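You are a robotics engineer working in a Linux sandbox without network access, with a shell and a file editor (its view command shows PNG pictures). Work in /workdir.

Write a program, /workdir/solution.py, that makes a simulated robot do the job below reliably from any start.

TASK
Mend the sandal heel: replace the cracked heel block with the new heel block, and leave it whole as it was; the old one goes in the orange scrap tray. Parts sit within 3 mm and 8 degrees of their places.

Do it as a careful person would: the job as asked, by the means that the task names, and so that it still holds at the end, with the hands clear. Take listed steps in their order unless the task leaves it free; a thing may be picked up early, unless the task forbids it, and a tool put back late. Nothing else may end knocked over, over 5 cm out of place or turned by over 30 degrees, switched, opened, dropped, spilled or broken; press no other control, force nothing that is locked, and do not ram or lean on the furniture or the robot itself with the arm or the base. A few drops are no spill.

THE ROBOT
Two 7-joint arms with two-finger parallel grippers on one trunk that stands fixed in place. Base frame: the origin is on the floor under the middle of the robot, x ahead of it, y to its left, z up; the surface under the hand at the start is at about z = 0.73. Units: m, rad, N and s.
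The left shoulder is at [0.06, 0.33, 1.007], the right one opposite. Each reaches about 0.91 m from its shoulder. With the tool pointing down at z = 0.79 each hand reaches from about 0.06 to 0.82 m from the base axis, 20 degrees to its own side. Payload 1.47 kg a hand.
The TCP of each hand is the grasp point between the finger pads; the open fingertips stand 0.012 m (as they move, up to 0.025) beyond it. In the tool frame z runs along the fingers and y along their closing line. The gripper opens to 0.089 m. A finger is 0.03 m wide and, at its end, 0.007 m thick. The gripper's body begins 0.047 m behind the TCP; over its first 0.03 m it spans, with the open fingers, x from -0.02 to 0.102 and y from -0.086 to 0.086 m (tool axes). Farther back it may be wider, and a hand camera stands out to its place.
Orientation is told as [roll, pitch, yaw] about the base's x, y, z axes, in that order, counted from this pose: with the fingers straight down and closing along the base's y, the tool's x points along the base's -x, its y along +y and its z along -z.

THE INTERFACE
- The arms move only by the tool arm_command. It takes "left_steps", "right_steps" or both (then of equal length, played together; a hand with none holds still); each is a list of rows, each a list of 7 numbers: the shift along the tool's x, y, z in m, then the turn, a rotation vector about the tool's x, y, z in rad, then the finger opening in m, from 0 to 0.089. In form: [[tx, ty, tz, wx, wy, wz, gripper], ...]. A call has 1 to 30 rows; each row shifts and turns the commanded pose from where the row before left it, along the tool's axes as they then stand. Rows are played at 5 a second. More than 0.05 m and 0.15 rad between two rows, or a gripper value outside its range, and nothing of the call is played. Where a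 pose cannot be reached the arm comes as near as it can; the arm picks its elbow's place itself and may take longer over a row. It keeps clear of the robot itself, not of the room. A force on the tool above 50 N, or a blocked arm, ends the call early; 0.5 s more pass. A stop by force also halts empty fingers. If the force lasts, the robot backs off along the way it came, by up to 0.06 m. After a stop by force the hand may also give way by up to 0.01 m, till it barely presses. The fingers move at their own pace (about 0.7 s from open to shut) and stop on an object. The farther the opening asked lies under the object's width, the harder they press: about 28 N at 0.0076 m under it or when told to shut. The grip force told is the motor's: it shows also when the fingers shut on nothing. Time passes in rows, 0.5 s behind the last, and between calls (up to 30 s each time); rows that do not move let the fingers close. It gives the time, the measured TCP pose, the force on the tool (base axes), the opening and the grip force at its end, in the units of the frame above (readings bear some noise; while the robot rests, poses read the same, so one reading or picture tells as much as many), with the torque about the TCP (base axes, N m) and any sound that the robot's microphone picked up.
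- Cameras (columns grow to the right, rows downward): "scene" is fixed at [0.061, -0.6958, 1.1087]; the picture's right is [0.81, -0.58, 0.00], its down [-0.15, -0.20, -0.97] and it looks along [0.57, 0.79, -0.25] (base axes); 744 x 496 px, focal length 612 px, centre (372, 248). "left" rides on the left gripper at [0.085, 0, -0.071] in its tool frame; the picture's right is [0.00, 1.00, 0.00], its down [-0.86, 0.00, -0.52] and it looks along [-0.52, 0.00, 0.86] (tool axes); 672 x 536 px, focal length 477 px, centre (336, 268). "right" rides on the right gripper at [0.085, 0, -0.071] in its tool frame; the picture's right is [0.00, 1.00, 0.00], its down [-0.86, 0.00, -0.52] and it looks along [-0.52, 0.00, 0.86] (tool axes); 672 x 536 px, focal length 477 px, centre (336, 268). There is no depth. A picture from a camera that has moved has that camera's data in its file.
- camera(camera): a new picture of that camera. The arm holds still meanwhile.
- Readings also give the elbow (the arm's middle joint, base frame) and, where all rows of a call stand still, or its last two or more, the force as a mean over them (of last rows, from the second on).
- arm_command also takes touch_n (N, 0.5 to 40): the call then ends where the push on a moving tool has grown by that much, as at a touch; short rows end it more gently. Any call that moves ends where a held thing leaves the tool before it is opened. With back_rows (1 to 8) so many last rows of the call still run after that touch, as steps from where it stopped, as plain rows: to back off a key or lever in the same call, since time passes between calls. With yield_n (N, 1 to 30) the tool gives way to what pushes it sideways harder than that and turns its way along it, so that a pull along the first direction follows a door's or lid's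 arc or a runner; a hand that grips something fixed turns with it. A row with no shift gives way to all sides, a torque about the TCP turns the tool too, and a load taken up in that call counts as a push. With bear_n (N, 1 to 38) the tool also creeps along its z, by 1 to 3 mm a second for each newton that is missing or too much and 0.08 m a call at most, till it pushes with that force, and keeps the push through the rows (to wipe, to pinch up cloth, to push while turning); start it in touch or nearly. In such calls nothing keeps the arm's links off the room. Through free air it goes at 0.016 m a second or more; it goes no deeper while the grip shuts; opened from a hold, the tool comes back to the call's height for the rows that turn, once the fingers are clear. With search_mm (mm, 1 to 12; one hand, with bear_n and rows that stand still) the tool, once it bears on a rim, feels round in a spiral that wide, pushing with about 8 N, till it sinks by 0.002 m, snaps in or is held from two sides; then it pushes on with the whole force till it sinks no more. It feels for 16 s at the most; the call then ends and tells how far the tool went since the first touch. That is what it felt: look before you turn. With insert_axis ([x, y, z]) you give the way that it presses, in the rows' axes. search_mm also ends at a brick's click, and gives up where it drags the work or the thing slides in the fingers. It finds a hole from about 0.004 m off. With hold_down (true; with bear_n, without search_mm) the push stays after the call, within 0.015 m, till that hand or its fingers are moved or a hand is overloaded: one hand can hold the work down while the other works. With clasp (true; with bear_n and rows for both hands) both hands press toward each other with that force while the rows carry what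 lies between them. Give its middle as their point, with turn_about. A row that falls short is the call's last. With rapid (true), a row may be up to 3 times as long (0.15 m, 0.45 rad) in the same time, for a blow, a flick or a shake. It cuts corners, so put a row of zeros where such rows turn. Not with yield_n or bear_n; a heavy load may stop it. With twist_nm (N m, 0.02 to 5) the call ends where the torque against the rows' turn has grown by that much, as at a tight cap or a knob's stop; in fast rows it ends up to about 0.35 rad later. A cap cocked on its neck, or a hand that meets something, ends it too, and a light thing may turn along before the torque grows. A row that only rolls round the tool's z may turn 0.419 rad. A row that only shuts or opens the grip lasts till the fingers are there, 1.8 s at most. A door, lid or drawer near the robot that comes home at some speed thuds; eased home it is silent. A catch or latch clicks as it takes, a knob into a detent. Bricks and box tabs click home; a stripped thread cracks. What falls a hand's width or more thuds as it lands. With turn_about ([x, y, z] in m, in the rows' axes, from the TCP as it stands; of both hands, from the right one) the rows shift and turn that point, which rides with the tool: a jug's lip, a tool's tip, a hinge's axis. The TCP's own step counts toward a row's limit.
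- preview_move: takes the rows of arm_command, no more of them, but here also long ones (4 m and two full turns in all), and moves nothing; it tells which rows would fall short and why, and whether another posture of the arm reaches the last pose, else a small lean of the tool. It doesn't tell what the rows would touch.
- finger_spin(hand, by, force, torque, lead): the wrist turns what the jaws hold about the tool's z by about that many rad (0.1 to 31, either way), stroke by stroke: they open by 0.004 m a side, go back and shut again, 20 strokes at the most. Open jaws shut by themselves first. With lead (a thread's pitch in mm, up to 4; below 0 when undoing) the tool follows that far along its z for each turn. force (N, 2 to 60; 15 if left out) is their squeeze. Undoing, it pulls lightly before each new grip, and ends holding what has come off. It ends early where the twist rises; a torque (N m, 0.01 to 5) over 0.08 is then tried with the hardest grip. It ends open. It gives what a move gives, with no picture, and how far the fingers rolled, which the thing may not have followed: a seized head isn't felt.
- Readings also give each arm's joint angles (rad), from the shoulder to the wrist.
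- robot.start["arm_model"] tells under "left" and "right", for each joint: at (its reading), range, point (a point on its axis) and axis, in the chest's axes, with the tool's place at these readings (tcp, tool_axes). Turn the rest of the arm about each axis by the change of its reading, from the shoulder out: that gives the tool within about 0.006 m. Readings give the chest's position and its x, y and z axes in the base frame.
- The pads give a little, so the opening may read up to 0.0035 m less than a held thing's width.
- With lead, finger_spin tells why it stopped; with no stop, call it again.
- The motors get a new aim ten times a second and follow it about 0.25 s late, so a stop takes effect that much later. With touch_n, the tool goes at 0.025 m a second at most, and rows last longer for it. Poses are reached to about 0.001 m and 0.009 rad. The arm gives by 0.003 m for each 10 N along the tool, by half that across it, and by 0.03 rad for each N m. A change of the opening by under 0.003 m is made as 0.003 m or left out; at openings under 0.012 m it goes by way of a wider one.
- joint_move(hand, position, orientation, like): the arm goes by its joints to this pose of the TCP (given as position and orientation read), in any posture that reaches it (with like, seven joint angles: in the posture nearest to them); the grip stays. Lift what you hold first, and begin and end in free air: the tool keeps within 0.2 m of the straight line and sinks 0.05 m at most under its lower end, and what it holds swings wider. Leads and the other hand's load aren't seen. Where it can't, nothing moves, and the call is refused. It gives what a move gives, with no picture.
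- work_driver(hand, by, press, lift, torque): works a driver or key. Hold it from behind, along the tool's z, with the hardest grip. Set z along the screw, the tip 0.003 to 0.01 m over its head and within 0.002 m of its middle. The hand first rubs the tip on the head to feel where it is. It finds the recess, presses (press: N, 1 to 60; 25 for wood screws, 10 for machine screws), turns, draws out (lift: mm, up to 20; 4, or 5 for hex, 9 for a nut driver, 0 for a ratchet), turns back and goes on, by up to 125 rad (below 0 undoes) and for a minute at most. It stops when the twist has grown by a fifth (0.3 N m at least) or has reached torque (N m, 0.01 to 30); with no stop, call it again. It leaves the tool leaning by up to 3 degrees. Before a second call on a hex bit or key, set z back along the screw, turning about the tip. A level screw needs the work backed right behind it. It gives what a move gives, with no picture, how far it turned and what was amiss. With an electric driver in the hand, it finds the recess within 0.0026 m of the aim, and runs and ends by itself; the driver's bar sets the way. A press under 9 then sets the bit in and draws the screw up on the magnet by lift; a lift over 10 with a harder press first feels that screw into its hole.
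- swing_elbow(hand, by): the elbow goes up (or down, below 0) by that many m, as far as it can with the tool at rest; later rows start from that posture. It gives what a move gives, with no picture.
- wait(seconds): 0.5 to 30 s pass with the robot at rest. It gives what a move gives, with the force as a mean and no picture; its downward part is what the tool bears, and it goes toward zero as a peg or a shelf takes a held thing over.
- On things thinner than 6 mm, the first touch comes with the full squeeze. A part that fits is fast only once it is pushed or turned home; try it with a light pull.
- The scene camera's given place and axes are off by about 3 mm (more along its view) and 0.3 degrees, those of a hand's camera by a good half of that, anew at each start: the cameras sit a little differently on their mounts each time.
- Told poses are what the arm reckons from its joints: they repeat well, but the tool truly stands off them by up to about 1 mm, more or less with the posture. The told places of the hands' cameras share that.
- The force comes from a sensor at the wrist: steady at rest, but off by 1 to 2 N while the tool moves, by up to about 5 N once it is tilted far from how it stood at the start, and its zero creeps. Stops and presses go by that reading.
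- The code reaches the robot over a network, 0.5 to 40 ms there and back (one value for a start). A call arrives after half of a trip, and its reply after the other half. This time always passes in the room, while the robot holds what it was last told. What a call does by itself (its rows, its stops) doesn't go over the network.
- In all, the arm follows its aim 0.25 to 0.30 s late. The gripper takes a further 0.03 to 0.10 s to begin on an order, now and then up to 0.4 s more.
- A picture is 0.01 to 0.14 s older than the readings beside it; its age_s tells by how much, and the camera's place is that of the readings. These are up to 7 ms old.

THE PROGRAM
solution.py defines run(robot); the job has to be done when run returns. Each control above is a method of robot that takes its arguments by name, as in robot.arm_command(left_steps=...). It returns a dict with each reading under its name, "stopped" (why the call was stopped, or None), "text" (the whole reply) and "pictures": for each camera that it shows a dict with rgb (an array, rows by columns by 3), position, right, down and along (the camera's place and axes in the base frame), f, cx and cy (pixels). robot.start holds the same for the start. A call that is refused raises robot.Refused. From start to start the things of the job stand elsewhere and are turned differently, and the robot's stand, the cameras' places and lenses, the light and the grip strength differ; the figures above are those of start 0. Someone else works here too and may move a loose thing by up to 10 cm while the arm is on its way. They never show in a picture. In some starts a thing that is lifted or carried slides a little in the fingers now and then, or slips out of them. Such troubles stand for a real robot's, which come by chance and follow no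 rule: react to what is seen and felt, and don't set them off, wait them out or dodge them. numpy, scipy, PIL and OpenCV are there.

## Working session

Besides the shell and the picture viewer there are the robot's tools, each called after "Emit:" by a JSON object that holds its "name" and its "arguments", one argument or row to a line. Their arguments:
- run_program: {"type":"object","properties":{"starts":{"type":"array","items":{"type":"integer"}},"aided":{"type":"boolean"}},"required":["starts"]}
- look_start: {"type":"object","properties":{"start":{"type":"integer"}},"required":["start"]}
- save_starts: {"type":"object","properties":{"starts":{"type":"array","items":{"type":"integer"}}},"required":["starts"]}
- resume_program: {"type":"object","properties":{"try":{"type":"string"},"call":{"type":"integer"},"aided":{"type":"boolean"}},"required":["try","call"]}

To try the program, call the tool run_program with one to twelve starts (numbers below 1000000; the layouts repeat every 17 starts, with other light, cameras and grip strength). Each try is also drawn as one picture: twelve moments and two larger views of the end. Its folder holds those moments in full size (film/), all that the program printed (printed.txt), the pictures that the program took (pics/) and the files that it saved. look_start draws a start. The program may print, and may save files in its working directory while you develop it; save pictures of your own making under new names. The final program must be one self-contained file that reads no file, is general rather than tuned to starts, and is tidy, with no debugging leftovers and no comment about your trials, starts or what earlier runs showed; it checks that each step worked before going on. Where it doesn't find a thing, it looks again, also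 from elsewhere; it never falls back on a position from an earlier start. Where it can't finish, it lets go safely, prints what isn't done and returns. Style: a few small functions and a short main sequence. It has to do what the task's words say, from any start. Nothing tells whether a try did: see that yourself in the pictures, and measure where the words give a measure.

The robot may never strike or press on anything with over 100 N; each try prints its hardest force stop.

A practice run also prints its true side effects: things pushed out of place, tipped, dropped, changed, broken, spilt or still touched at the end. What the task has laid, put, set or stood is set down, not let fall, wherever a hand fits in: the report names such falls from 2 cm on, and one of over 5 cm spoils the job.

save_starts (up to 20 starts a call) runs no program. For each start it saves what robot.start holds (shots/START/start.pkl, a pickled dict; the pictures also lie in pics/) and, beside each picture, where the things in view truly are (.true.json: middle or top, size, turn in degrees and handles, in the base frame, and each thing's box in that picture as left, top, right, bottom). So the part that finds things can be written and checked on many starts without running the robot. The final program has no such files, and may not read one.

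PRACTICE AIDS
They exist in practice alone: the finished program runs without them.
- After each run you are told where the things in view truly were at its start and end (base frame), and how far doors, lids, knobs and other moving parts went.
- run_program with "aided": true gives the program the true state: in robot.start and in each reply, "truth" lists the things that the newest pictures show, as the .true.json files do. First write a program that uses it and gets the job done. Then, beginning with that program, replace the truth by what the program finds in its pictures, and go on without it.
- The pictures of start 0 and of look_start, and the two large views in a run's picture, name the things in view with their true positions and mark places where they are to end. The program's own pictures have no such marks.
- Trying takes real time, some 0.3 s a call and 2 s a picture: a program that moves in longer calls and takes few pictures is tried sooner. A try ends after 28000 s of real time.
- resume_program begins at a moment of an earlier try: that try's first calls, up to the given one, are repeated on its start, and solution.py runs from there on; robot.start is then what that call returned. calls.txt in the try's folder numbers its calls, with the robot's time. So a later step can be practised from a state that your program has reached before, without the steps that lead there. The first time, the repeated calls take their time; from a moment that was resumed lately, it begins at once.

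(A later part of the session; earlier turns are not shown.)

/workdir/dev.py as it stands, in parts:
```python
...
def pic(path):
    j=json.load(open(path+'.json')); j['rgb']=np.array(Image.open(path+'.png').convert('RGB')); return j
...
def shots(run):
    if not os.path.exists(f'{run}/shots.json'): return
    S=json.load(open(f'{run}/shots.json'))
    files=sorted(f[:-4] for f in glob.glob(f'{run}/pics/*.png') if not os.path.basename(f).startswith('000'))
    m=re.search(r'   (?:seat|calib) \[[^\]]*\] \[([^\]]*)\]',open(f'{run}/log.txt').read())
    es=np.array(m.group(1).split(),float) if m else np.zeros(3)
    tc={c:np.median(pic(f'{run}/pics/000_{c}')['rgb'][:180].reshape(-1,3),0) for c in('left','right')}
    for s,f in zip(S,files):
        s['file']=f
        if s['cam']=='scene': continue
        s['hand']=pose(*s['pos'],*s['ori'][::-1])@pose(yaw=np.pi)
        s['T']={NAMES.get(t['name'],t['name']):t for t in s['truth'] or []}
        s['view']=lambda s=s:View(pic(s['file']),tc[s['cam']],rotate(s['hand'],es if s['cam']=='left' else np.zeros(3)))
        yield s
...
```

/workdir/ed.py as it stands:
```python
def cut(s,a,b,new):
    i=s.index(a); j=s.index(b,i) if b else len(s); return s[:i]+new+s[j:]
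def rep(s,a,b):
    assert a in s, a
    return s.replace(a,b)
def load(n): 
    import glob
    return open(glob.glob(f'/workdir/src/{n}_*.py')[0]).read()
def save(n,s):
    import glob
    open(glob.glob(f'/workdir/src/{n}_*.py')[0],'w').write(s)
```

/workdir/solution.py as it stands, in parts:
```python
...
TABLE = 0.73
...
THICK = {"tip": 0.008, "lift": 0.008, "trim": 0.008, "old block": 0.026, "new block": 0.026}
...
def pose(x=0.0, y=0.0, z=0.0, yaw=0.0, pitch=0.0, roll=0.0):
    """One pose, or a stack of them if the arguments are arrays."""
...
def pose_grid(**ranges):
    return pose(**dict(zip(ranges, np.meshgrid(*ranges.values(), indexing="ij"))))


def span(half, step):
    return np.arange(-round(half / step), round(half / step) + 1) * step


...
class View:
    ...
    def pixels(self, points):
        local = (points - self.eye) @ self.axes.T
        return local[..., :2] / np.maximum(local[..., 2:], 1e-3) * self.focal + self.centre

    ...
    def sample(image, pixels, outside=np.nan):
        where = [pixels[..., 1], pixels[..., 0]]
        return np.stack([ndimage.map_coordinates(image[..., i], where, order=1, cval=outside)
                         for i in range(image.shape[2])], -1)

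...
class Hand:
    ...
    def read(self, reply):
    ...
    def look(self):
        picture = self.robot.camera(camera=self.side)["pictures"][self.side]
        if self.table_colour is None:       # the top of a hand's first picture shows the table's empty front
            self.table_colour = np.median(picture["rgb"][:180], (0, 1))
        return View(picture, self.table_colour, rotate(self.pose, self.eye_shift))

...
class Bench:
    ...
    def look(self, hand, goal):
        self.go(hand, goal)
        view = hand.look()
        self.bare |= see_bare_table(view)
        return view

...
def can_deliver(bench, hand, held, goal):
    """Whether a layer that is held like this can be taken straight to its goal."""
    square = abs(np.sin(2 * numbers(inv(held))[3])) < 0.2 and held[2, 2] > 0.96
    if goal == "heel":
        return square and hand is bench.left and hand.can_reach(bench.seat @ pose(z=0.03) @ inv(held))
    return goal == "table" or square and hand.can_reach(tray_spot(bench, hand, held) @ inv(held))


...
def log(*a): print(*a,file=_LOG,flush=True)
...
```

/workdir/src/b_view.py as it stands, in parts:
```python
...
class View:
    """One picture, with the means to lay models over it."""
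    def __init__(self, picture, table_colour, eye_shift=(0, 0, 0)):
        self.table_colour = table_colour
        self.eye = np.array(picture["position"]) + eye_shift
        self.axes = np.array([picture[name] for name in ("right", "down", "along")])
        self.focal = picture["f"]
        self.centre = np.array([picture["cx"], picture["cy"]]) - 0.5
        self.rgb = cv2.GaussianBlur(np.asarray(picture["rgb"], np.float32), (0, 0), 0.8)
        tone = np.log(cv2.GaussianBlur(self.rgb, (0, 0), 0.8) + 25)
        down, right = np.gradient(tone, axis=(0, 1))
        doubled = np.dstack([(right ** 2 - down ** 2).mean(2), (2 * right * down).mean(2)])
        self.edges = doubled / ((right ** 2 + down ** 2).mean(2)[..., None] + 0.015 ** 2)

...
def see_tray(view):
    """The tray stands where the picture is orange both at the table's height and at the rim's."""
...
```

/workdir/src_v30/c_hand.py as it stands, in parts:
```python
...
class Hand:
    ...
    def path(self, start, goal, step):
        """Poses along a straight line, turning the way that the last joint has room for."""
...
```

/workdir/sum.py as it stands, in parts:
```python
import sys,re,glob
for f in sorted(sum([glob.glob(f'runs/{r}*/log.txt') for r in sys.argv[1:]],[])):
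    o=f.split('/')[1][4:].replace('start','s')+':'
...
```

View /workdir/o_flip1.png

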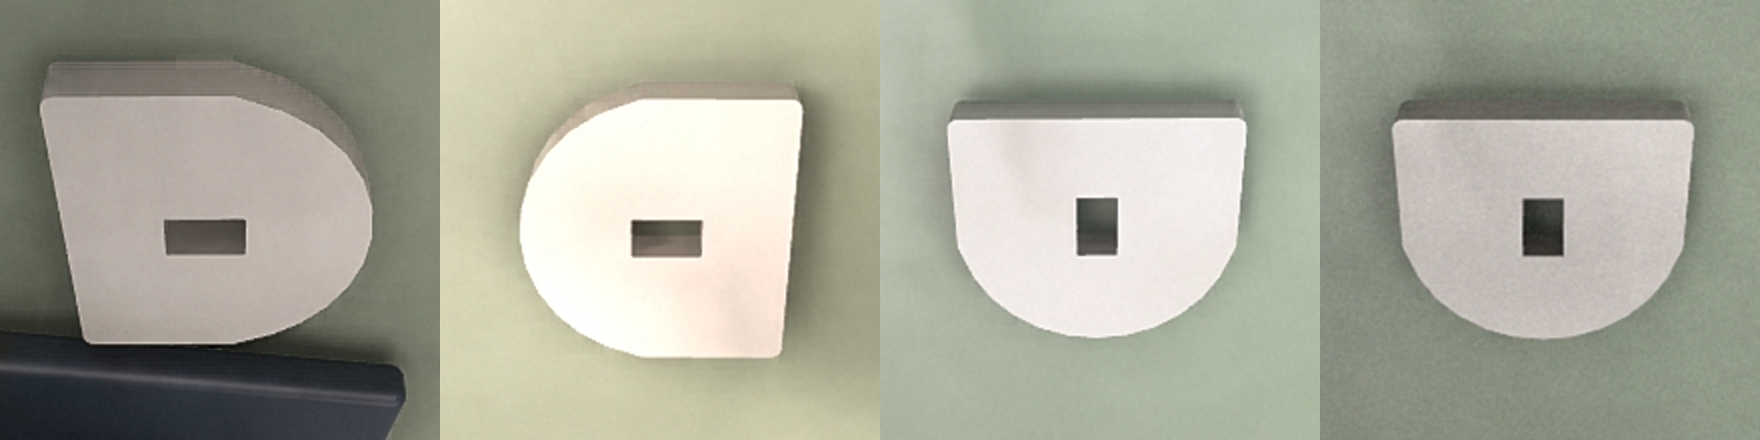

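```bash
cd /workdir && cat > final.sh <<'E'
#!/bin/bash
cd /workdir
cat src/*.py | grep -v '^ *log(' | sed 's/except (Slipped, Blocked) as trouble:/except (Slipped, Blocked):/' > solution.py
wc -l solution.py
E
chmod +x final.sh && ./final.sh && awk 'length>120{print FILENAME":"FNR": "length": "$0}' solution.py; python3 -m pyflakes solution.py 2>&1 | head; python3 - <<'E'
import ast,re,collections
src=open('/workdir/solution.py').read(); t=ast.parse(src)
names=[n.name for n in ast.walk(t) if isinstance(n,(ast.FunctionDef,ast.ClassDef))]
names+=[x.id for n in t.body if isinstance(n,ast.Assign) for tg in n.targets for x in ast.walk(tg) if isinstance(x,ast.Name)]
print('once:',[n for n in set(names) if len(re.findall(r'\b'+n+r'\b',src))<2])
attrs=set(re.findall(r'self\.(\w+)',src)); print('attrs once',[a for a in attrs if len(re.findall(r'\.'+a+r'\b',src))<2])
for f in ast.walk(t):
    if isinstance(f,ast.FunctionDef):
        st={x.id for x in ast.walk(f) if isinstance(x,ast.Name) and isinstance(x.ctx,ast.Store)}|{a.arg for a in f.args.args}
        ld={x.id for x in ast.walk(f) if isinstance(x,ast.Name) and isinstance(x.ctx,ast.Load)}
        if st-ld-{'_','self'}: print(f.name,st-ld)
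print(len([n for n in ast.walk(t) if isinstance(n,ast.FunctionDef)]),'functions; longest',sorted([(n.end_lineno-n.lineno+1,n.name) for n in ast.walk(t) if isinstance(n,ast.FunctionDef)])[-6:])
E
```

```text
1103 solution.py
solution.py:205: 122:         rgb = cv2.GaussianBlur(self.rgb, (0, 0), 1.5) if points is None else self.sample(self.rgb, self.pixels(points), 0)
solution.py:346: 121:     attitudes = np.vstack(pose_grid(yaw=span(3, 0.3), pitch=tilts)[:, None] @ pose(0, 0, -THICK[kind] / 2, span(3, 0.3)))
solution.py:697: 121:     views = [bench.look(hand, pose(0.38, 0.14 * hand.outward, TABLE + 0.4, np.pi)) for hand in (bench.right, bench.left)]
solution.py:864: 122:             cost = (0.005 * (abs(pitch) + np.arccos(min(frame[2, 2], 1))) + 0.001 * (turn > 0) + 0.001 * abs(np.sin(turn))
solution.py:1098: 121:         print(f"Stopped: {trouble}. Not done:", *(f"{kind} to the {goal}," for kind, goal in to_do), "tip pressed home.")
python3.13: No module named pyflakes
once: ['run']
attrs once ['carry', 'edge_offsets']
120 functions; longest [(18, 'run'), (21, 'move'), (21, 'pull_tip'), (22, 'pick_up'), (22, 'see_fallen'), (24, 'thread')]
```

```bash
cd /workdir && python3 - <<'E'
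from ed import *
s=load('b')
s=rep(s,'''        rgb = cv2.GaussianBlur(self.rgb, (0, 0), 1.5) if points is None else self.sample(self.rgb, self.pixels(points), 0)
''','''        if points is None:
            rgb = cv2.GaussianBlur(self.rgb, (0, 0), 1.5)
        else:
            rgb = self.sample(self.rgb, self.pixels(points), 0)
''')
s=rep(s,'''    attitudes = np.vstack(pose_grid(yaw=span(3, 0.3), pitch=tilts)[:, None] @ pose(0, 0, -THICK[kind] / 2, span(3, 0.3)))
''','''    turns = span(3, 0.3)
    attitudes = np.vstack(pose_grid(yaw=turns, pitch=tilts)[:, None] @ pose(z=-THICK[kind] / 2, yaw=turns))
''')
save('b',s)
s=load('e')
s=rep(s,'''    views = [bench.look(hand, pose(0.38, 0.14 * hand.outward, TABLE + 0.4, np.pi)) for hand in (bench.right, bench.left)]
''','''    views = [bench.look(hand, pose(0.38, 0.14 * hand.outward, TABLE + 0.4, np.pi)) for hand in reversed(bench.hands)]
''')
s=rep(s,'''            cost = (0.005 * (abs(pitch) + np.arccos(min(frame[2, 2], 1))) + 0.001 * (turn > 0) + 0.001 * abs(np.sin(turn))
                    + 0.003 * abs(np.sin(2 * turn)) + 0.01 * tried - 0.008 * can_deliver(bench, hand, inv(grip), goal))
''','''            lean = abs(pitch) + np.arccos(min(frame[2, 2], 1))
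            askew = (turn > 0) + abs(np.sin(turn)) + 3 * abs(np.sin(2 * turn))
            cost = 0.005 * lean + 0.001 * askew + 0.01 * tried - 0.008 * can_deliver(bench, hand, inv(grip), goal)
''')
s=rep(s,'''        print(f"Stopped: {trouble}. Not done:", *(f"{kind} to the {goal}," for kind, goal in to_do), "tip pressed home.")
''','''        undone = [f"{kind} to the {goal}" for kind, goal in to_do] + ["tip pressed home"]
        print(f"Stopped: {trouble}. Not done: {', '.join(undone)}.")
''')
save('e',s)
E
./final.sh && awk 'length>120' solution.py && python3 -c "import solution"
```

```text
1109 solution.py
```

Emit:
{"name": "run_program", "arguments": {
  "starts": [200,201]
}}

```text
start 200: the program ran to its end; ended at 382 s after 255 calls; force stops 0; side effects: none; picture: runs/032_start200/film.png
truly, at the start (base frame, m): new heel block middle [0.486, 0.186, 0.743], turned 141.0 degrees; heel trim middle [0.66, 0.182, 0.848], turned -90.0 degrees; heel lift middle [0.66, 0.182, 0.856], turned -90.0 degrees; heel tip middle [0.66, 0.182, 0.865], turned -90.0 degrees; cracked heel block middle [0.66, 0.182, 0.831], turned -90.0 degrees; orange scrap tray top [0.62, -0.145, 0.734], turned -90.0 degrees; lasted sandal middle [0.66, 0.092, 0.804], turned -90.0 degrees; scrap tray middle [0.62, -0.145, 0.745], turned -90.0 degrees; letter i slug middle [0.58, 0.405, 0.742], turned -90.0 degrees; figure seven slug middle [0.58, 0.455, 0.742], turned -90.0 degrees; heeling cradle middle [0.66, 0.095, 0.777], turned -90.0 degrees
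truly, at the end (base frame, m): new heel block middle [0.66, 0.182, 0.831], turned -90.0 degrees; heel trim middle [0.66, 0.182, 0.848], turned -90.0 degrees; heel lift middle [0.66, 0.183, 0.856], turned -90.0 degrees; heel tip middle [0.66, 0.183, 0.865], turned -89.0 degrees; cracked heel block middle [0.615, -0.147, 0.747], turned 1.0 degrees; orange scrap tray top [0.62, -0.145, 0.734], turned -90.0 degrees; letter i slug middle [0.58, 0.405, 0.742], turned -90.0 degrees; figure seven slug middle [0.58, 0.455, 0.742], turned -90.0 degrees; letter l slug middle [0.64, 0.405, 0.742], turned -90.0 degrees; letter r slug middle [0.64, 0.455, 0.742], turned -90.0 degrees; keeper plate middle [0.575, 0.597, 0.734], turned -90.0 degrees; thumb nut middle [0.705, 0.4, 0.738], turned 180.0 degrees; thumb nut middle [0.705, 0.46, 0.738], turned 180.0 degrees; type holder middle [0.721, 0.597, 0.753], turned -90.0 degrees; scrap tray middle [0.62, -0.145, 0.745], turned -90.0 degrees

start 201: the program ran to its end; ended at 384 s after 264 calls; force stops 0; side effects: none; picture: runs/032_start201/film.png
truly, at the start (base frame, m): new heel block middle [0.497, 0.208, 0.743], turned -99.0 degrees; heel trim middle [0.61, 0.232, 0.848], turned -90.0 degrees; heel lift middle [0.61, 0.232, 0.856], turned -90.0 degrees; heel tip middle [0.61, 0.232, 0.865], turned -90.0 degrees; cracked heel block middle [0.61, 0.232, 0.831], turned -90.0 degrees; orange scrap tray top [0.57, -0.095, 0.734], turned -90.0 degrees; scrap tray middle [0.57, -0.095, 0.745], turned -90.0 degrees; lasted sandal middle [0.61, 0.142, 0.804], turned -90.0 degrees; heeling cradle middle [0.61, 0.145, 0.777], turned -90.0 degrees
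truly, at the end (base frame, m): new heel block middle [0.61, 0.232, 0.831], turned -90.0 degrees; heel trim middle [0.61, 0.233, 0.848], turned -90.0 degrees; heel lift middle [0.61, 0.232, 0.856], turned -90.0 degrees; heel tip middle [0.61, 0.233, 0.865], turned -90.0 degrees; cracked heel block middle [0.564, -0.094, 0.747], turned 0.0 degrees; orange scrap tray top [0.57, -0.095, 0.734], turned -90.0 degrees; letter i slug middle [0.53, 0.455, 0.742], turned -90.0 degrees; figure seven slug middle [0.53, 0.505, 0.742], turned -90.0 degrees; letter l slug middle [0.59, 0.455, 0.742], turned -90.0 degrees; letter r slug middle [0.59, 0.505, 0.742], turned -90.0 degrees; thumb nut middle [0.655, 0.45, 0.738], turned 180.0 degrees; keeper plate middle [0.525, 0.647, 0.734], turned -90.0 degrees; thumb nut middle [0.655, 0.51, 0.738], turned 180.0 degrees; lasted sandal middle [0.611, 0.143, 0.804], turned -90.0 degrees; type holder middle [0.671, 0.647, 0.753], turned -90.0 degrees; heeling cradle middle [0.61, 0.145, 0.777], turned -90.0 degrees
```

```bash
cd /workdir && tail -25 runs/032_start200/calls.txt | cut -c1-220; cat runs/032_*/printed.txt; grep -n -i "left the tool" runs/031_start134/calls.txt | cut -c1-200
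```

```text
231 347.5 s arm_command
232 348.3 s arm_command
233 350.5 s arm_command
234 352.6 s arm_command
235 353.6 s arm_command
236 354.6 s arm_command
237 355.4 s arm_command
238 356.2 s swing_elbow
239 356.3 s camera
240 357.5 s arm_command
241 358.9 s arm_command
242 361.3 s arm_command
243 363.4 s arm_command
244 365.6 s arm_command
245 367.8 s arm_command
246 370.0 s arm_command
247 370.9 s arm_command
248 371.7 s arm_command
249 372.5 s arm_command
250 373.2 s arm_command
251 374.0 s arm_command
252 376.8 s arm_command
253 377.8 s arm_command
254 380.9 s arm_command
255 381.8 s swing_elbow
```

Emit:
{"name": "run_program", "arguments": {
  "starts": [202,203,204,205,206,207,208,209,210,211,212,213]
}}

```text
start 202: the program ran to its end; ended at 372 s after 254 calls; force stops 0; side effects: none; picture: runs/033_start202/film.png
truly, at the start (base frame, m): new heel block middle [0.592, 0.219, 0.743], turned -90.0 degrees; heel trim middle [0.61, 0.132, 0.848], turned -90.0 degrees; heel lift middle [0.61, 0.132, 0.856], turned -90.0 degrees; heel tip middle [0.61, 0.132, 0.865], turned -90.0 degrees; cracked heel block middle [0.61, 0.132, 0.831], turned -90.0 degrees; orange scrap tray top [0.57, -0.195, 0.734], turned -90.0 degrees; letter i slug middle [0.53, 0.355, 0.742], turned -90.0 degrees; lasted sandal middle [0.61, 0.042, 0.804], turned -90.0 degrees; figure seven slug middle [0.53, 0.405, 0.742], turned -90.0 degrees; letter l slug middle [0.59, 0.355, 0.742], turned -90.0 degrees; letter r slug middle [0.59, 0.405, 0.742], turned -90.0 degrees; scrap tray middle [0.57, -0.195, 0.745], turned -90.0 degrees
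truly, at the end (base frame, m): new heel block middle [0.611, 0.132, 0.831], turned -90.0 degrees; heel trim middle [0.61, 0.133, 0.848], turned -90.0 degrees; heel lift middle [0.611, 0.133, 0.856], turned -90.0 degrees; heel tip middle [0.61, 0.133, 0.865], turned -89.0 degrees; cracked heel block middle [0.564, -0.195, 0.747], turned 0.0 degrees; figure seven slug middle [0.53, 0.405, 0.742], turned -90.0 degrees; letter i slug middle [0.53, 0.355, 0.742], turned -90.0 degrees; keeper plate middle [0.525, 0.547, 0.734], turned -90.0 degrees; letter r slug middle [0.59, 0.405, 0.742], turned -90.0 degrees; letter l slug middle [0.59, 0.355, 0.742], turned -90.0 degrees; thumb nut middle [0.655, 0.41, 0.738], turned 180.0 degrees; type holder middle [0.671, 0.547, 0.753], turned -90.0 degrees; thumb nut middle [0.655, 0.35, 0.738], turned 180.0 degrees; scrap tray middle [0.57, -0.195, 0.745], turned -90.0 degrees

start 203: the program ran to its end; ended at 466 s after 301 calls; force stops 0; side effects: none; picture: runs/033_start203/film.png
truly, at the start (base frame, m): new heel block middle [0.651, 0.316, 0.743], turned -62.0 degrees; heel trim middle [0.71, 0.182, 0.848], turned -90.0 degrees; heel lift middle [0.71, 0.182, 0.856], turned -90.0 degrees; heel tip middle [0.71, 0.182, 0.865], turned -90.0 degrees; cracked heel block middle [0.71, 0.182, 0.831], turned -90.0 degrees; orange scrap tray top [0.67, -0.145, 0.734], turned -90.0 degrees; letter i slug middle [0.63, 0.405, 0.742], turned -90.0 degrees
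truly, at the end (base frame, m): new heel block middle [0.71, 0.183, 0.831], turned -90.0 degrees; heel trim middle [0.71, 0.182, 0.848], turned -90.0 degrees; heel lift middle [0.711, 0.182, 0.856], turned -90.0 degrees; heel tip middle [0.71, 0.183, 0.865], turned -89.0 degrees; cracked heel block middle [0.67, -0.144, 0.747], turned -180.0 degrees; letter i slug middle [0.63, 0.405, 0.742], turned -90.0 degrees; figure seven slug middle [0.63, 0.455, 0.742], turned -90.0 degrees; letter l slug middle [0.69, 0.405, 0.742], turned -90.0 degrees; letter r slug middle [0.69, 0.455, 0.742], turned -90.0 degrees; keeper plate middle [0.625, 0.597, 0.734], turned -90.0 degrees; thumb nut middle [0.755, 0.4, 0.738], turned 180.0 degrees; thumb nut middle [0.755, 0.46, 0.738], turned 180.0 degrees

start 204: the program ran to its end; ended at 391 s after 275 calls; force stops 0; side effects: none; picture: runs/033_start204/film.png
truly, at the start (base frame, m): new heel block middle [0.738, -0.175, 0.743], turned -158.0 degrees; heel trim middle [0.61, 0.082, 0.848], turned -90.0 degrees; heel lift middle [0.61, 0.082, 0.856], turned -90.0 degrees; heel tip middle [0.61, 0.082, 0.865], turned -90.0 degrees; cracked heel block middle [0.61, 0.082, 0.831], turned -90.0 degrees; orange scrap tray top [0.57, -0.245, 0.734], turned -90.0 degrees; lasted sandal middle [0.61, -0.008, 0.804], turned -90.0 degrees; letter i slug middle [0.53, 0.305, 0.742], turned -90.0 degrees; scrap tray middle [0.57, -0.245, 0.745], turned -90.0 degrees
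truly, at the end (base frame, m): new heel block middle [0.611, 0.082, 0.831], turned -90.0 degrees; heel trim middle [0.61, 0.082, 0.848], turned -90.0 degrees; heel lift middle [0.61, 0.083, 0.856], turned -90.0 degrees; heel tip middle [0.61, 0.083, 0.865], turned -89.0 degrees; cracked heel block middle [0.572, -0.245, 0.747], turned -180.0 degrees; figure seven slug middle [0.53, 0.355, 0.742], turned -90.0 degrees; keeper plate middle [0.525, 0.497, 0.734], turned -90.0 degrees; letter i slug middle [0.53, 0.305, 0.742], turned -90.0 degrees; letter r slug middle [0.59, 0.355, 0.742], turned -90.0 degrees; letter l slug middle [0.59, 0.305, 0.742], turned -90.0 degrees; type holder middle [0.671, 0.497, 0.753], turned -90.0 degrees; scrap tray middle [0.57, -0.245, 0.745], turned -90.0 degrees; thumb nut middle [0.655, 0.36, 0.738], turned 180.0 degrees; thumb nut middle [0.655, 0.3, 0.738], turned 180.0 degrees

start 205: the program ran to its end; ended at 509 s after 344 calls; force stops 0; side effects: none; picture: runs/033_start205/film.png
truly, at the start (base frame, m): new heel block middle [0.596, 0.12, 0.743], turned 28.0 degrees; heel trim middle [0.71, 0.182, 0.848], turned -90.0 degrees; heel lift middle [0.71, 0.182, 0.856], turned -90.0 degrees; heel tip middle [0.71, 0.182, 0.865], turned -90.0 degrees; cracked heel block middle [0.71, 0.182, 0.831], turned -90.0 degrees; orange scrap tray top [0.67, -0.145, 0.734], turned -90.0 degrees
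truly, at the end (base frame, m): new heel block middle [0.71, 0.183, 0.831], turned -90.0 degrees; heel trim middle [0.71, 0.183, 0.848], turned -90.0 degrees; heel lift middle [0.71, 0.183, 0.856], turned -90.0 degrees; heel tip middle [0.71, 0.183, 0.865], turned -90.0 degrees; cracked heel block middle [0.661, -0.145, 0.747], turned 0.0 degrees; letter i slug middle [0.63, 0.405, 0.742], turned -90.0 degrees; figure seven slug middle [0.63, 0.455, 0.742], turned -90.0 degrees; letter l slug middle [0.69, 0.405, 0.742], turned -90.0 degrees; letter r slug middle [0.69, 0.455, 0.742], turned -90.0 degrees; keeper plate middle [0.625, 0.597, 0.734], turned -90.0 degrees; thumb nut middle [0.755, 0.4, 0.738], turned 180.0 degrees; thumb nut middle [0.755, 0.46, 0.738], turned 180.0 degrees

start 206: the program ran to its end; ended at 402 s after 276 calls; force stops 0; side effects: none; picture: runs/033_start206/film.png
truly, at the start (base frame, m): new heel block middle [0.537, 0.259, 0.743], turned 115.0 degrees; heel trim middle [0.61, 0.132, 0.848], turned -90.0 degrees; heel lift middle [0.61, 0.132, 0.856], turned -90.0 degrees; heel tip middle [0.61, 0.132, 0.865], turned -90.0 degrees; cracked heel block middle [0.61, 0.132, 0.831], turned -90.0 degrees; orange scrap tray top [0.57, -0.195, 0.734], turned -90.0 degrees; lasted sandal middle [0.61, 0.042, 0.804], turned -90.0 degrees; letter i slug middle [0.53, 0.355, 0.742], turned -90.0 degrees
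truly, at the end (base frame, m): new heel block middle [0.61, 0.132, 0.831], turned -90.0 degrees; heel trim middle [0.611, 0.132, 0.848], turned -90.0 degrees; heel lift middle [0.61, 0.133, 0.856], turned -90.0 degrees; heel tip middle [0.61, 0.133, 0.865], turned -89.0 degrees; cracked heel block middle [0.566, -0.193, 0.747], turned 0.0 degrees; orange scrap tray top [0.57, -0.195, 0.734], turned -90.0 degrees; figure seven slug middle [0.53, 0.405, 0.742], turned -90.0 degrees; letter i slug middle [0.53, 0.355, 0.742], turned -90.0 degrees; keeper plate middle [0.525, 0.547, 0.734], turned -90.0 degrees; letter r slug middle [0.59, 0.405, 0.742], turned -90.0 degrees; letter l slug middle [0.59, 0.355, 0.742], turned -90.0 degrees; thumb nut middle [0.655, 0.41, 0.738], turned 180.0 degrees; type holder middle [0.671, 0.547, 0.753], turned -90.0 degrees; thumb nut middle [0.655, 0.35, 0.738], turned 180.0 degrees; scrap tray middle [0.57, -0.195, 0.745], turned -90.0 degrees

start 207: the program ran to its end; ended at 362 s after 243 calls; force stops 0; side effects: none; picture: runs/033_start207/film.png
truly, at the start (base frame, m): new heel block middle [0.398, 0.127, 0.743], turned 169.0 degrees; heel trim middle [0.66, 0.083, 0.848], turned -90.0 degrees; heel lift middle [0.66, 0.083, 0.856], turned -90.0 degrees; heel tip middle [0.66, 0.083, 0.865], turned -90.0 degrees; cracked heel block middle [0.66, 0.082, 0.831], turned -90.0 degrees; orange scrap tray top [0.62, -0.245, 0.734], turned -90.0 degrees; letter i slug middle [0.58, 0.305, 0.742], turned -90.0 degrees; figure seven slug middle [0.58, 0.355, 0.742], turned -90.0 degrees; letter l slug middle [0.64, 0.305, 0.742], turned -90.0 degrees; lasted sandal middle [0.66, -0.008, 0.804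], turned -90.0 degrees; letter r slug middle [0.64, 0.355, 0.742], turned -90.0 degrees
truly, at the end (base frame, m): new heel block middle [0.66, 0.083, 0.831], turned -90.0 degrees; heel trim middle [0.66, 0.083, 0.848], turned -90.0 degrees; heel lift middle [0.66, 0.083, 0.856], turned -90.0 degrees; heel tip middle [0.66, 0.083, 0.865], turned -90.0 degrees; cracked heel block middle [0.612, -0.244, 0.747], turned 0.0 degrees; figure seven slug middle [0.58, 0.355, 0.742], turned -90.0 degrees; keeper plate middle [0.575, 0.497, 0.734], turned -90.0 degrees; letter i slug middle [0.58, 0.305, 0.742], turned -90.0 degrees; letter r slug middle [0.64, 0.355, 0.742], turned -90.0 degrees; letter l slug middle [0.64, 0.305, 0.742], turned -90.0 degrees; scrap tray middle [0.62, -0.245, 0.745], turned -90.0 degrees; letter a slug middle [0.58, 0.64, 0.742], turned -90.0 degrees; type holder middle [0.721, 0.497, 0.753], turned -90.0 degrees; thumb nut middle [0.705, 0.36, 0.738], turned -180.0 degrees; letter p slug middle [0.58, 0.69, 0.742], turned -90.0 degrees; letter a slug middle [0.64, 0.64, 0.742], turned -90.0 degrees

start 208: the program ran to its end; ended at 381 s after 254 calls; force stops 0; side effects: none; picture: runs/033_start208/film.png
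truly, at the start (base frame, m): new heel block middle [0.532, 0.118, 0.743], turned -65.0 degrees; heel trim middle [0.66, 0.182, 0.848], turned -90.0 degrees; heel lift middle [0.66, 0.182, 0.856], turned -90.0 degrees; heel tip middle [0.66, 0.182, 0.865], turned -90.0 degrees; cracked heel block middle [0.66, 0.182, 0.831], turned -90.0 degrees; orange scrap tray top [0.62, -0.145, 0.734], turned -90.0 degrees; lasted sandal middle [0.66, 0.092, 0.804], turned -90.0 degrees; letter i slug middle [0.58, 0.405, 0.742], turned -90.0 degrees; figure seven slug middle [0.58, 0.455, 0.742], turned -90.0 degrees
truly, at the end (base frame, m): new heel block middle [0.66, 0.183, 0.831], turned -90.0 degrees; heel trim middle [0.66, 0.183, 0.848], turned -90.0 degrees; heel lift middle [0.661, 0.183, 0.856], turned -90.0 degrees; heel tip middle [0.66, 0.183, 0.865], turned -89.0 degrees; cracked heel block middle [0.623, -0.145, 0.747], turned 180.0 degrees; orange scrap tray top [0.62, -0.145, 0.734], turned -90.0 degrees; letter i slug middle [0.58, 0.405, 0.742], turned -90.0 degrees; figure seven slug middle [0.58, 0.455, 0.742], turned -90.0 degrees; letter l slug middle [0.64, 0.405, 0.742], turned -90.0 degrees; letter r slug middle [0.64, 0.455, 0.742], turned -90.0 degrees; keeper plate middle [0.575, 0.597, 0.734], turned -90.0 degrees; thumb nut middle [0.705, 0.4, 0.738], turned 180.0 degrees; thumb nut middle [0.705, 0.46, 0.738], turned 180.0 degrees; type holder middle [0.721, 0.597, 0.753], turned -90.0 degrees; scrap tray middle [0.62, -0.145, 0.745], turned -90.0 degrees

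start 209: the program ran to its end; ended at 394 s after 264 calls; force stops 0; side effects: none; picture: runs/033_start209/film.png
truly, at the start (base frame, m): new heel block middle [0.712, 0.158, 0.743], turned 101.0 degrees; heel trim middle [0.61, 0.133, 0.848], turned -90.0 degrees; heel lift middle [0.61, 0.133, 0.856], turned -90.0 degrees; heel tip middle [0.61, 0.133, 0.865], turned -90.0 degrees; cracked heel block middle [0.61, 0.132, 0.831], turned -90.0 degrees; orange scrap tray top [0.57, -0.195, 0.734], turned -90.0 degrees; lasted sandal middle [0.61, 0.042, 0.804], turned -90.0 degrees; letter i slug middle [0.53, 0.355, 0.742], turned -90.0 degrees; figure seven slug middle [0.53, 0.405, 0.742], turned -90.0 degrees; letter l slug middle [0.59, 0.355, 0.742], turned -90.0 degrees; scrap tray middle [0.57, -0.195, 0.745], turned -90.0 degrees; letter r slug middle [0.59, 0.405, 0.742], turned -90.0 degrees; heeling cradle middle [0.61, 0.045, 0.777], turned -90.0 degrees; thumb nut middle [0.655, 0.35, 0.738], turned -180.0 degrees
truly, at the end (base frame, m): new heel block middle [0.61, 0.133, 0.831], turned -90.0 degrees; heel trim middle [0.61, 0.133, 0.848], turned -90.0 degrees; heel lift middle [0.61, 0.133, 0.856], turned -90.0 degrees; heel tip middle [0.61, 0.133, 0.865], turned -89.0 degrees; cracked heel block middle [0.561, -0.192, 0.747], turned 0.0 degrees; figure seven slug middle [0.53, 0.405, 0.742], turned -90.0 degrees; letter i slug middle [0.53, 0.355, 0.742], turned -90.0 degrees; keeper plate middle [0.525, 0.547, 0.734], turned -90.0 degrees; letter r slug middle [0.59, 0.405, 0.742], turned -90.0 degrees; letter l slug middle [0.59, 0.355, 0.742], turned -90.0 degrees; thumb nut middle [0.655, 0.41, 0.738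], turned -180.0 degrees; type holder middle [0.671, 0.547, 0.753], turned -90.0 degrees; thumb nut middle [0.655, 0.35, 0.738], turned -180.0 degrees; scrap tray middle [0.57, -0.195, 0.745], turned -90.0 degrees

start 210: the program ran to its end; ended at 440 s after 299 calls; force stops 0; side effects: none; picture: runs/033_start210/film.png
truly, at the start (base frame, m): new heel block middle [0.603, 0.241, 0.743], turned -50.0 degrees; heel trim middle [0.61, 0.132, 0.848], turned -90.0 degrees; heel lift middle [0.61, 0.132, 0.856], turned -90.0 degrees; heel tip middle [0.61, 0.132, 0.865], turned -90.0 degrees; cracked heel block middle [0.61, 0.132, 0.831], turned -90.0 degrees; orange scrap tray top [0.57, -0.195, 0.734], turned -90.0 degrees; lasted sandal middle [0.61, 0.042, 0.804], turned -90.0 degrees; scrap tray middle [0.57, -0.195, 0.745], turned -90.0 degrees; heeling cradle middle [0.61, 0.045, 0.777], turned -90.0 degrees
truly, at the end (base frame, m): new heel block middle [0.611, 0.132, 0.831], turned -91.0 degrees; heel trim middle [0.611, 0.132, 0.848], turned -91.0 degrees; heel lift middle [0.61, 0.132, 0.856], turned -90.0 degrees; heel tip middle [0.61, 0.133, 0.865], turned -90.0 degrees; cracked heel block middle [0.568, -0.195, 0.747], turned 180.0 degrees; figure seven slug middle [0.53, 0.405, 0.742], turned -90.0 degrees; letter i slug middle [0.53, 0.355, 0.742], turned -90.0 degrees; keeper plate middle [0.525, 0.547, 0.734], turned -90.0 degrees; letter r slug middle [0.59, 0.405, 0.742], turned -90.0 degrees; letter l slug middle [0.59, 0.355, 0.742], turned -90.0 degrees; thumb nut middle [0.655, 0.41, 0.738], turned 180.0 degrees; type holder middle [0.671, 0.547, 0.753], turned -90.0 degrees; thumb nut middle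 [0.655, 0.35, 0.738], turned 180.0 degrees; scrap tray middle [0.57, -0.195, 0.745], turned -90.0 degrees

start 211: the program ran to its end; ended at 369 s after 257 calls; force stops 0; side effects: none; picture: runs/033_start211/film.png
truly, at the start (base frame, m): new heel block middle [0.587, 0.244, 0.743], turned 75.0 degrees; heel trim middle [0.61, 0.132, 0.848], turned -90.0 degrees; heel lift middle [0.61, 0.132, 0.856], turned -90.0 degrees; heel tip middle [0.61, 0.132, 0.865], turned -90.0 degrees; cracked heel block middle [0.61, 0.132, 0.831], turned -90.0 degrees; orange scrap tray top [0.57, -0.195, 0.734], turned -90.0 degrees; letter i slug middle [0.53, 0.355, 0.742], turned -90.0 degrees; lasted sandal middle [0.61, 0.042, 0.804], turned -90.0 degrees; figure seven slug middle [0.53, 0.405, 0.742], turned -90.0 degrees; letter l slug middle [0.59, 0.355, 0.742], turned -90.0 degrees
truly, at the end (base frame, m): new heel block middle [0.61, 0.133, 0.831], turned -90.0 degrees; heel trim middle [0.61, 0.133, 0.848], turned -90.0 degrees; heel lift middle [0.61, 0.133, 0.856], turned -90.0 degrees; heel tip middle [0.61, 0.133, 0.865], turned -89.0 degrees; figure seven slug middle [0.53, 0.405, 0.742], turned -90.0 degrees; letter i slug middle [0.53, 0.355, 0.742], turned -90.0 degrees; keeper plate middle [0.525, 0.547, 0.734], turned -90.0 degrees; letter r slug middle [0.59, 0.405, 0.742], turned -90.0 degrees; letter l slug middle [0.59, 0.355, 0.742], turned -90.0 degrees; thumb nut middle [0.655, 0.41, 0.738], turned 180.0 degrees; type holder middle [0.671, 0.547, 0.753], turned -90.0 degrees; thumb nut middle [0.655, 0.35, 0.738], turned 180.0 degrees; scrap tray middle [0.57, -0.195, 0.745], turned -90.0 degrees

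start 212: the program ran to its end; ended at 364 s after 256 calls; force stops 0; side effects: none; picture: runs/033_start212/film.png
truly, at the start (base frame, m): new heel block middle [0.461, 0.21, 0.743], turned 139.0 degrees; heel trim middle [0.61, 0.133, 0.848], turned -90.0 degrees; heel lift middle [0.61, 0.133, 0.856], turned -90.0 degrees; heel tip middle [0.61, 0.133, 0.865], turned -90.0 degrees; cracked heel block middle [0.61, 0.132, 0.831], turned -90.0 degrees; orange scrap tray top [0.57, -0.195, 0.734], turned -90.0 degrees; letter i slug middle [0.53, 0.355, 0.742], turned -90.0 degrees; lasted sandal middle [0.61, 0.042, 0.804], turned -90.0 degrees; figure seven slug middle [0.53, 0.405, 0.742], turned -90.0 degrees; letter l slug middle [0.59, 0.355, 0.742], turned -90.0 degrees
truly, at the end (base frame, m): new heel block middle [0.61, 0.133, 0.831], turned -90.0 degrees; heel trim middle [0.61, 0.133, 0.848], turned -90.0 degrees; heel lift middle [0.61, 0.133, 0.856], turned -90.0 degrees; heel tip middle [0.61, 0.133, 0.865], turned -89.0 degrees; cracked heel block middle [0.561, -0.197, 0.747], turned 0.0 degrees; figure seven slug middle [0.53, 0.405, 0.742], turned -90.0 degrees; letter i slug middle [0.53, 0.355, 0.742], turned -90.0 degrees; keeper plate middle [0.525, 0.547, 0.734], turned -90.0 degrees; letter r slug middle [0.59, 0.405, 0.742], turned -90.0 degrees; letter l slug middle [0.59, 0.355, 0.742], turned -90.0 degrees; thumb nut middle [0.655, 0.41, 0.738], turned -180.0 degrees; type holder middle [0.671, 0.547, 0.753], turned -90.0 degrees; thumb nut middle [0.655, 0.35, 0.738], turned -180.0 degrees; scrap tray middle [0.57, -0.195, 0.745], turned -90.0 degrees

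start 213: the program ran to its end; ended at 389 s after 269 calls; force stops 0; side effects: none; picture: runs/033_start213/film.png
truly, at the start (base frame, m): new heel block middle [0.687, 0.283, 0.743], turned -101.0 degrees; heel trim middle [0.71, 0.182, 0.848], turned -90.0 degrees; heel lift middle [0.71, 0.182, 0.856], turned -90.0 degrees; heel tip middle [0.71, 0.182, 0.865], turned -90.0 degrees; cracked heel block middle [0.71, 0.182, 0.831], turned -90.0 degrees; orange scrap tray top [0.67, -0.145, 0.734], turned -90.0 degrees; lasted sandal middle [0.71, 0.092, 0.804], turned -90.0 degrees
truly, at the end (base frame, m): new heel block middle [0.71, 0.183, 0.831], turned -90.0 degrees; heel trim middle [0.71, 0.182, 0.848], turned -90.0 degrees; heel lift middle [0.711, 0.183, 0.856], turned -91.0 degrees; heel tip middle [0.71, 0.183, 0.865], turned -89.0 degrees; cracked heel block middle [0.668, -0.148, 0.747], turned 0.0 degrees; letter i slug middle [0.63, 0.405, 0.742], turned -90.0 degrees; figure seven slug middle [0.63, 0.455, 0.742], turned -90.0 degrees; letter l slug middle [0.69, 0.405, 0.742], turned -90.0 degrees; letter r slug middle [0.69, 0.455, 0.742], turned -90.0 degrees; keeper plate middle [0.625, 0.597, 0.734], turned -90.0 degrees; thumb nut middle [0.755, 0.4, 0.738], turned 180.0 degrees; thumb nut middle [0.755, 0.46, 0.738], turned 180.0 degrees
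```

```bash
cd /workdir && cp solution.py final_v33.py && wc -c runs/03[23]_*/printed.txt; ls runs/033_start211/film runs/033_start211/pics | head -70 | tr '\n' ' '
```

```text
0 runs/032_start200/printed.txt
0 runs/032_start201/printed.txt
0 runs/033_start202/printed.txt
0 runs/033_start203/printed.txt
0 runs/033_start204/printed.txt
0 runs/033_start205/printed.txt
0 runs/033_start206/printed.txt
0 runs/033_start207/printed.txt
0 runs/033_start208/printed.txt
0 runs/033_start209/printed.txt
0 runs/033_start210/printed.txt
0 runs/033_start211/printed.txt
0 runs/033_start212/printed.txt
0 runs/033_start213/printed.txt
0 total
runs/033_start211/film: 00_0s.png 01_28s.png 02_55s.png 03_72s.png 04_96s.png 05_114s.png 06_144s.png 07_178s.png 08_222s.png 09_261s.png 10_323s.png 11_369s.png  runs/033_start211/pics: 000_left.json 000_left.png 000_right.json 000_right.png 000_scene.json 000_scene.png 006_right.json 006_right.png 012_left.json 012_left.png 015_left.json 015_left.png 019_left.json 019_left.png 023_left.json 023_left.png 036_left.json 036_left.png 065_left.json 065_left.png 071_left.json 071_left.png 086_left.json 086_left.png 092_left.json 092_left.png 106_left.json 106_left.png 111_left.json 111_left.png 125_left.json 125_left.png 134_right.json 134_right.png 146_right.json 146_right.png 157_right.json 157_right.png 158_right.json 158_right.png 165_left.json 165_left.png 176_left.json 176_left.png 192_left.json 192_left.png 196_left.json 196_left.png 208_left.json 208_left.png 223_left.json 223_left.png 227_left.json 227_left.png 236_left.json 
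```

View /workdir/runs/033_start211/film.png

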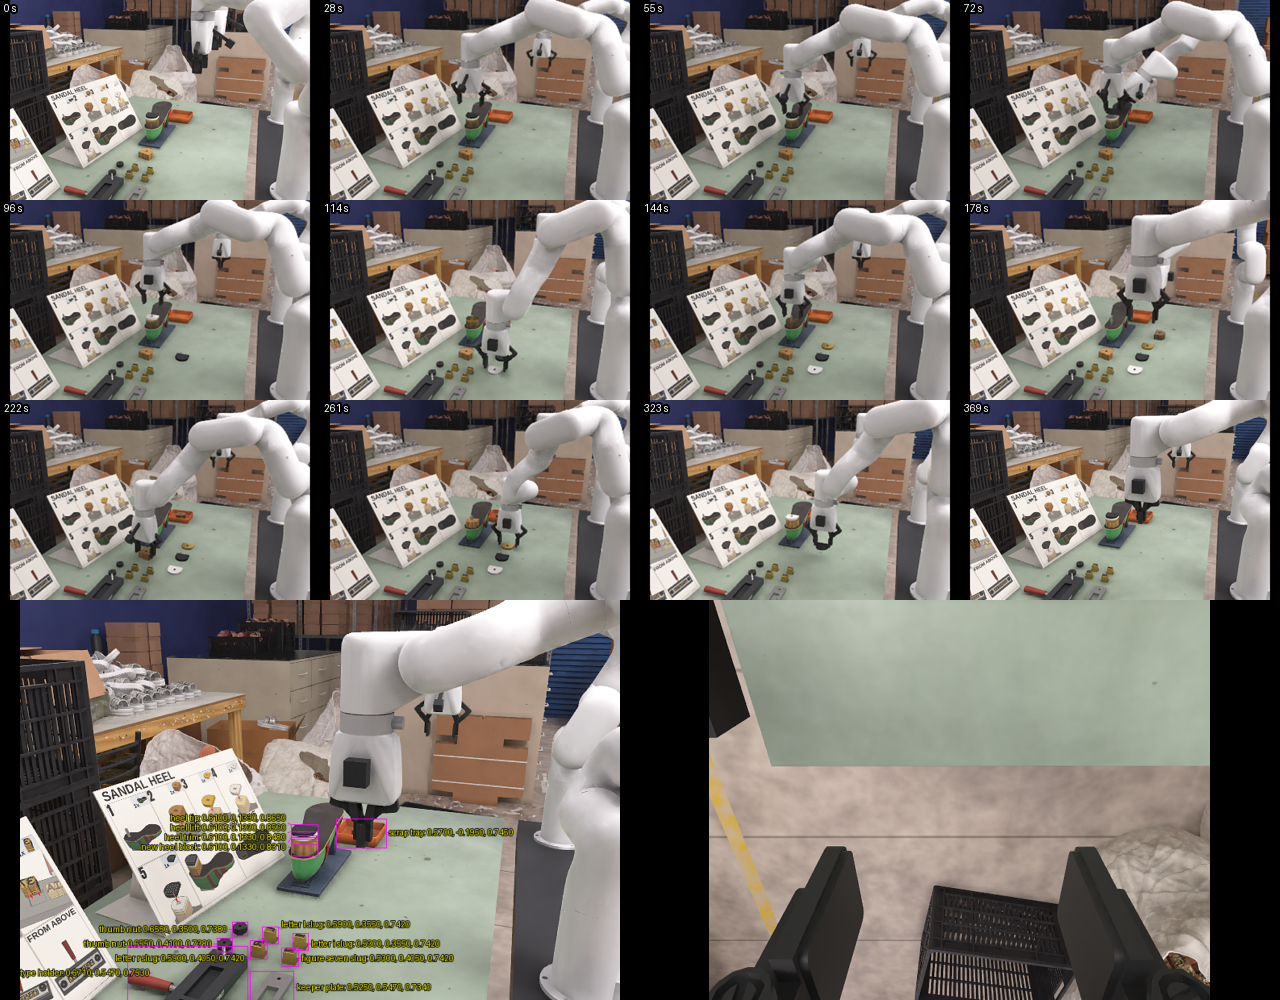

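```bash
cd /workdir && cat > chk.py <<'E'
import sys
from dev import *
rows=[]
for run in sorted(sum([glob.glob(f'runs/{r}*') for r in sys.argv[2:]],[])):
    files=sorted(f[:-4] for f in glob.glob(f'{run}/pics/*.png') if not os.path.basename(f).startswith('000'))
    tc={}; tray=None
    for f in files:
        cam=f.split('_')[-1]
        if cam not in tc: tc[cam]=np.median(pic(f)['rgb'][:180],(0,1))
    for f in files[:8:-1]:
        p=pic(f)
        if p['position'][2]<1.05: continue
        v=View(p,tc[f.split('_')[-1]]); t=see_tray(v)
        if t is not None:
            c=v.pixels(t[:3,3]).astype(int); tray=np.pad(p['rgb'],((130,130),(130,130),(0,0)))[c[1]:c[1]+260,c[0]:c[0]+260]; break
    a=cv2.resize(tray,(170,170)) if tray is not None else np.zeros((170,170,3),np.uint8)
    b=cv2.resize(pic(files[-1])['rgb'][120:440,176:496],(170,170))
    im=np.vstack([a,b]); cv2.putText(im,run[-3:],(3,16),0,0.55,(255,0,0),2); rows.append(im)
while len(rows)%7: rows.append(rows[0]*0)
Image.fromarray(np.vstack([np.hstack(rows[i:i+7]) for i in range(0,len(rows),7)])).save(sys.argv[1])
E
python3 chk.py o_chk33.png 032 033
```

```text
(no output)
```

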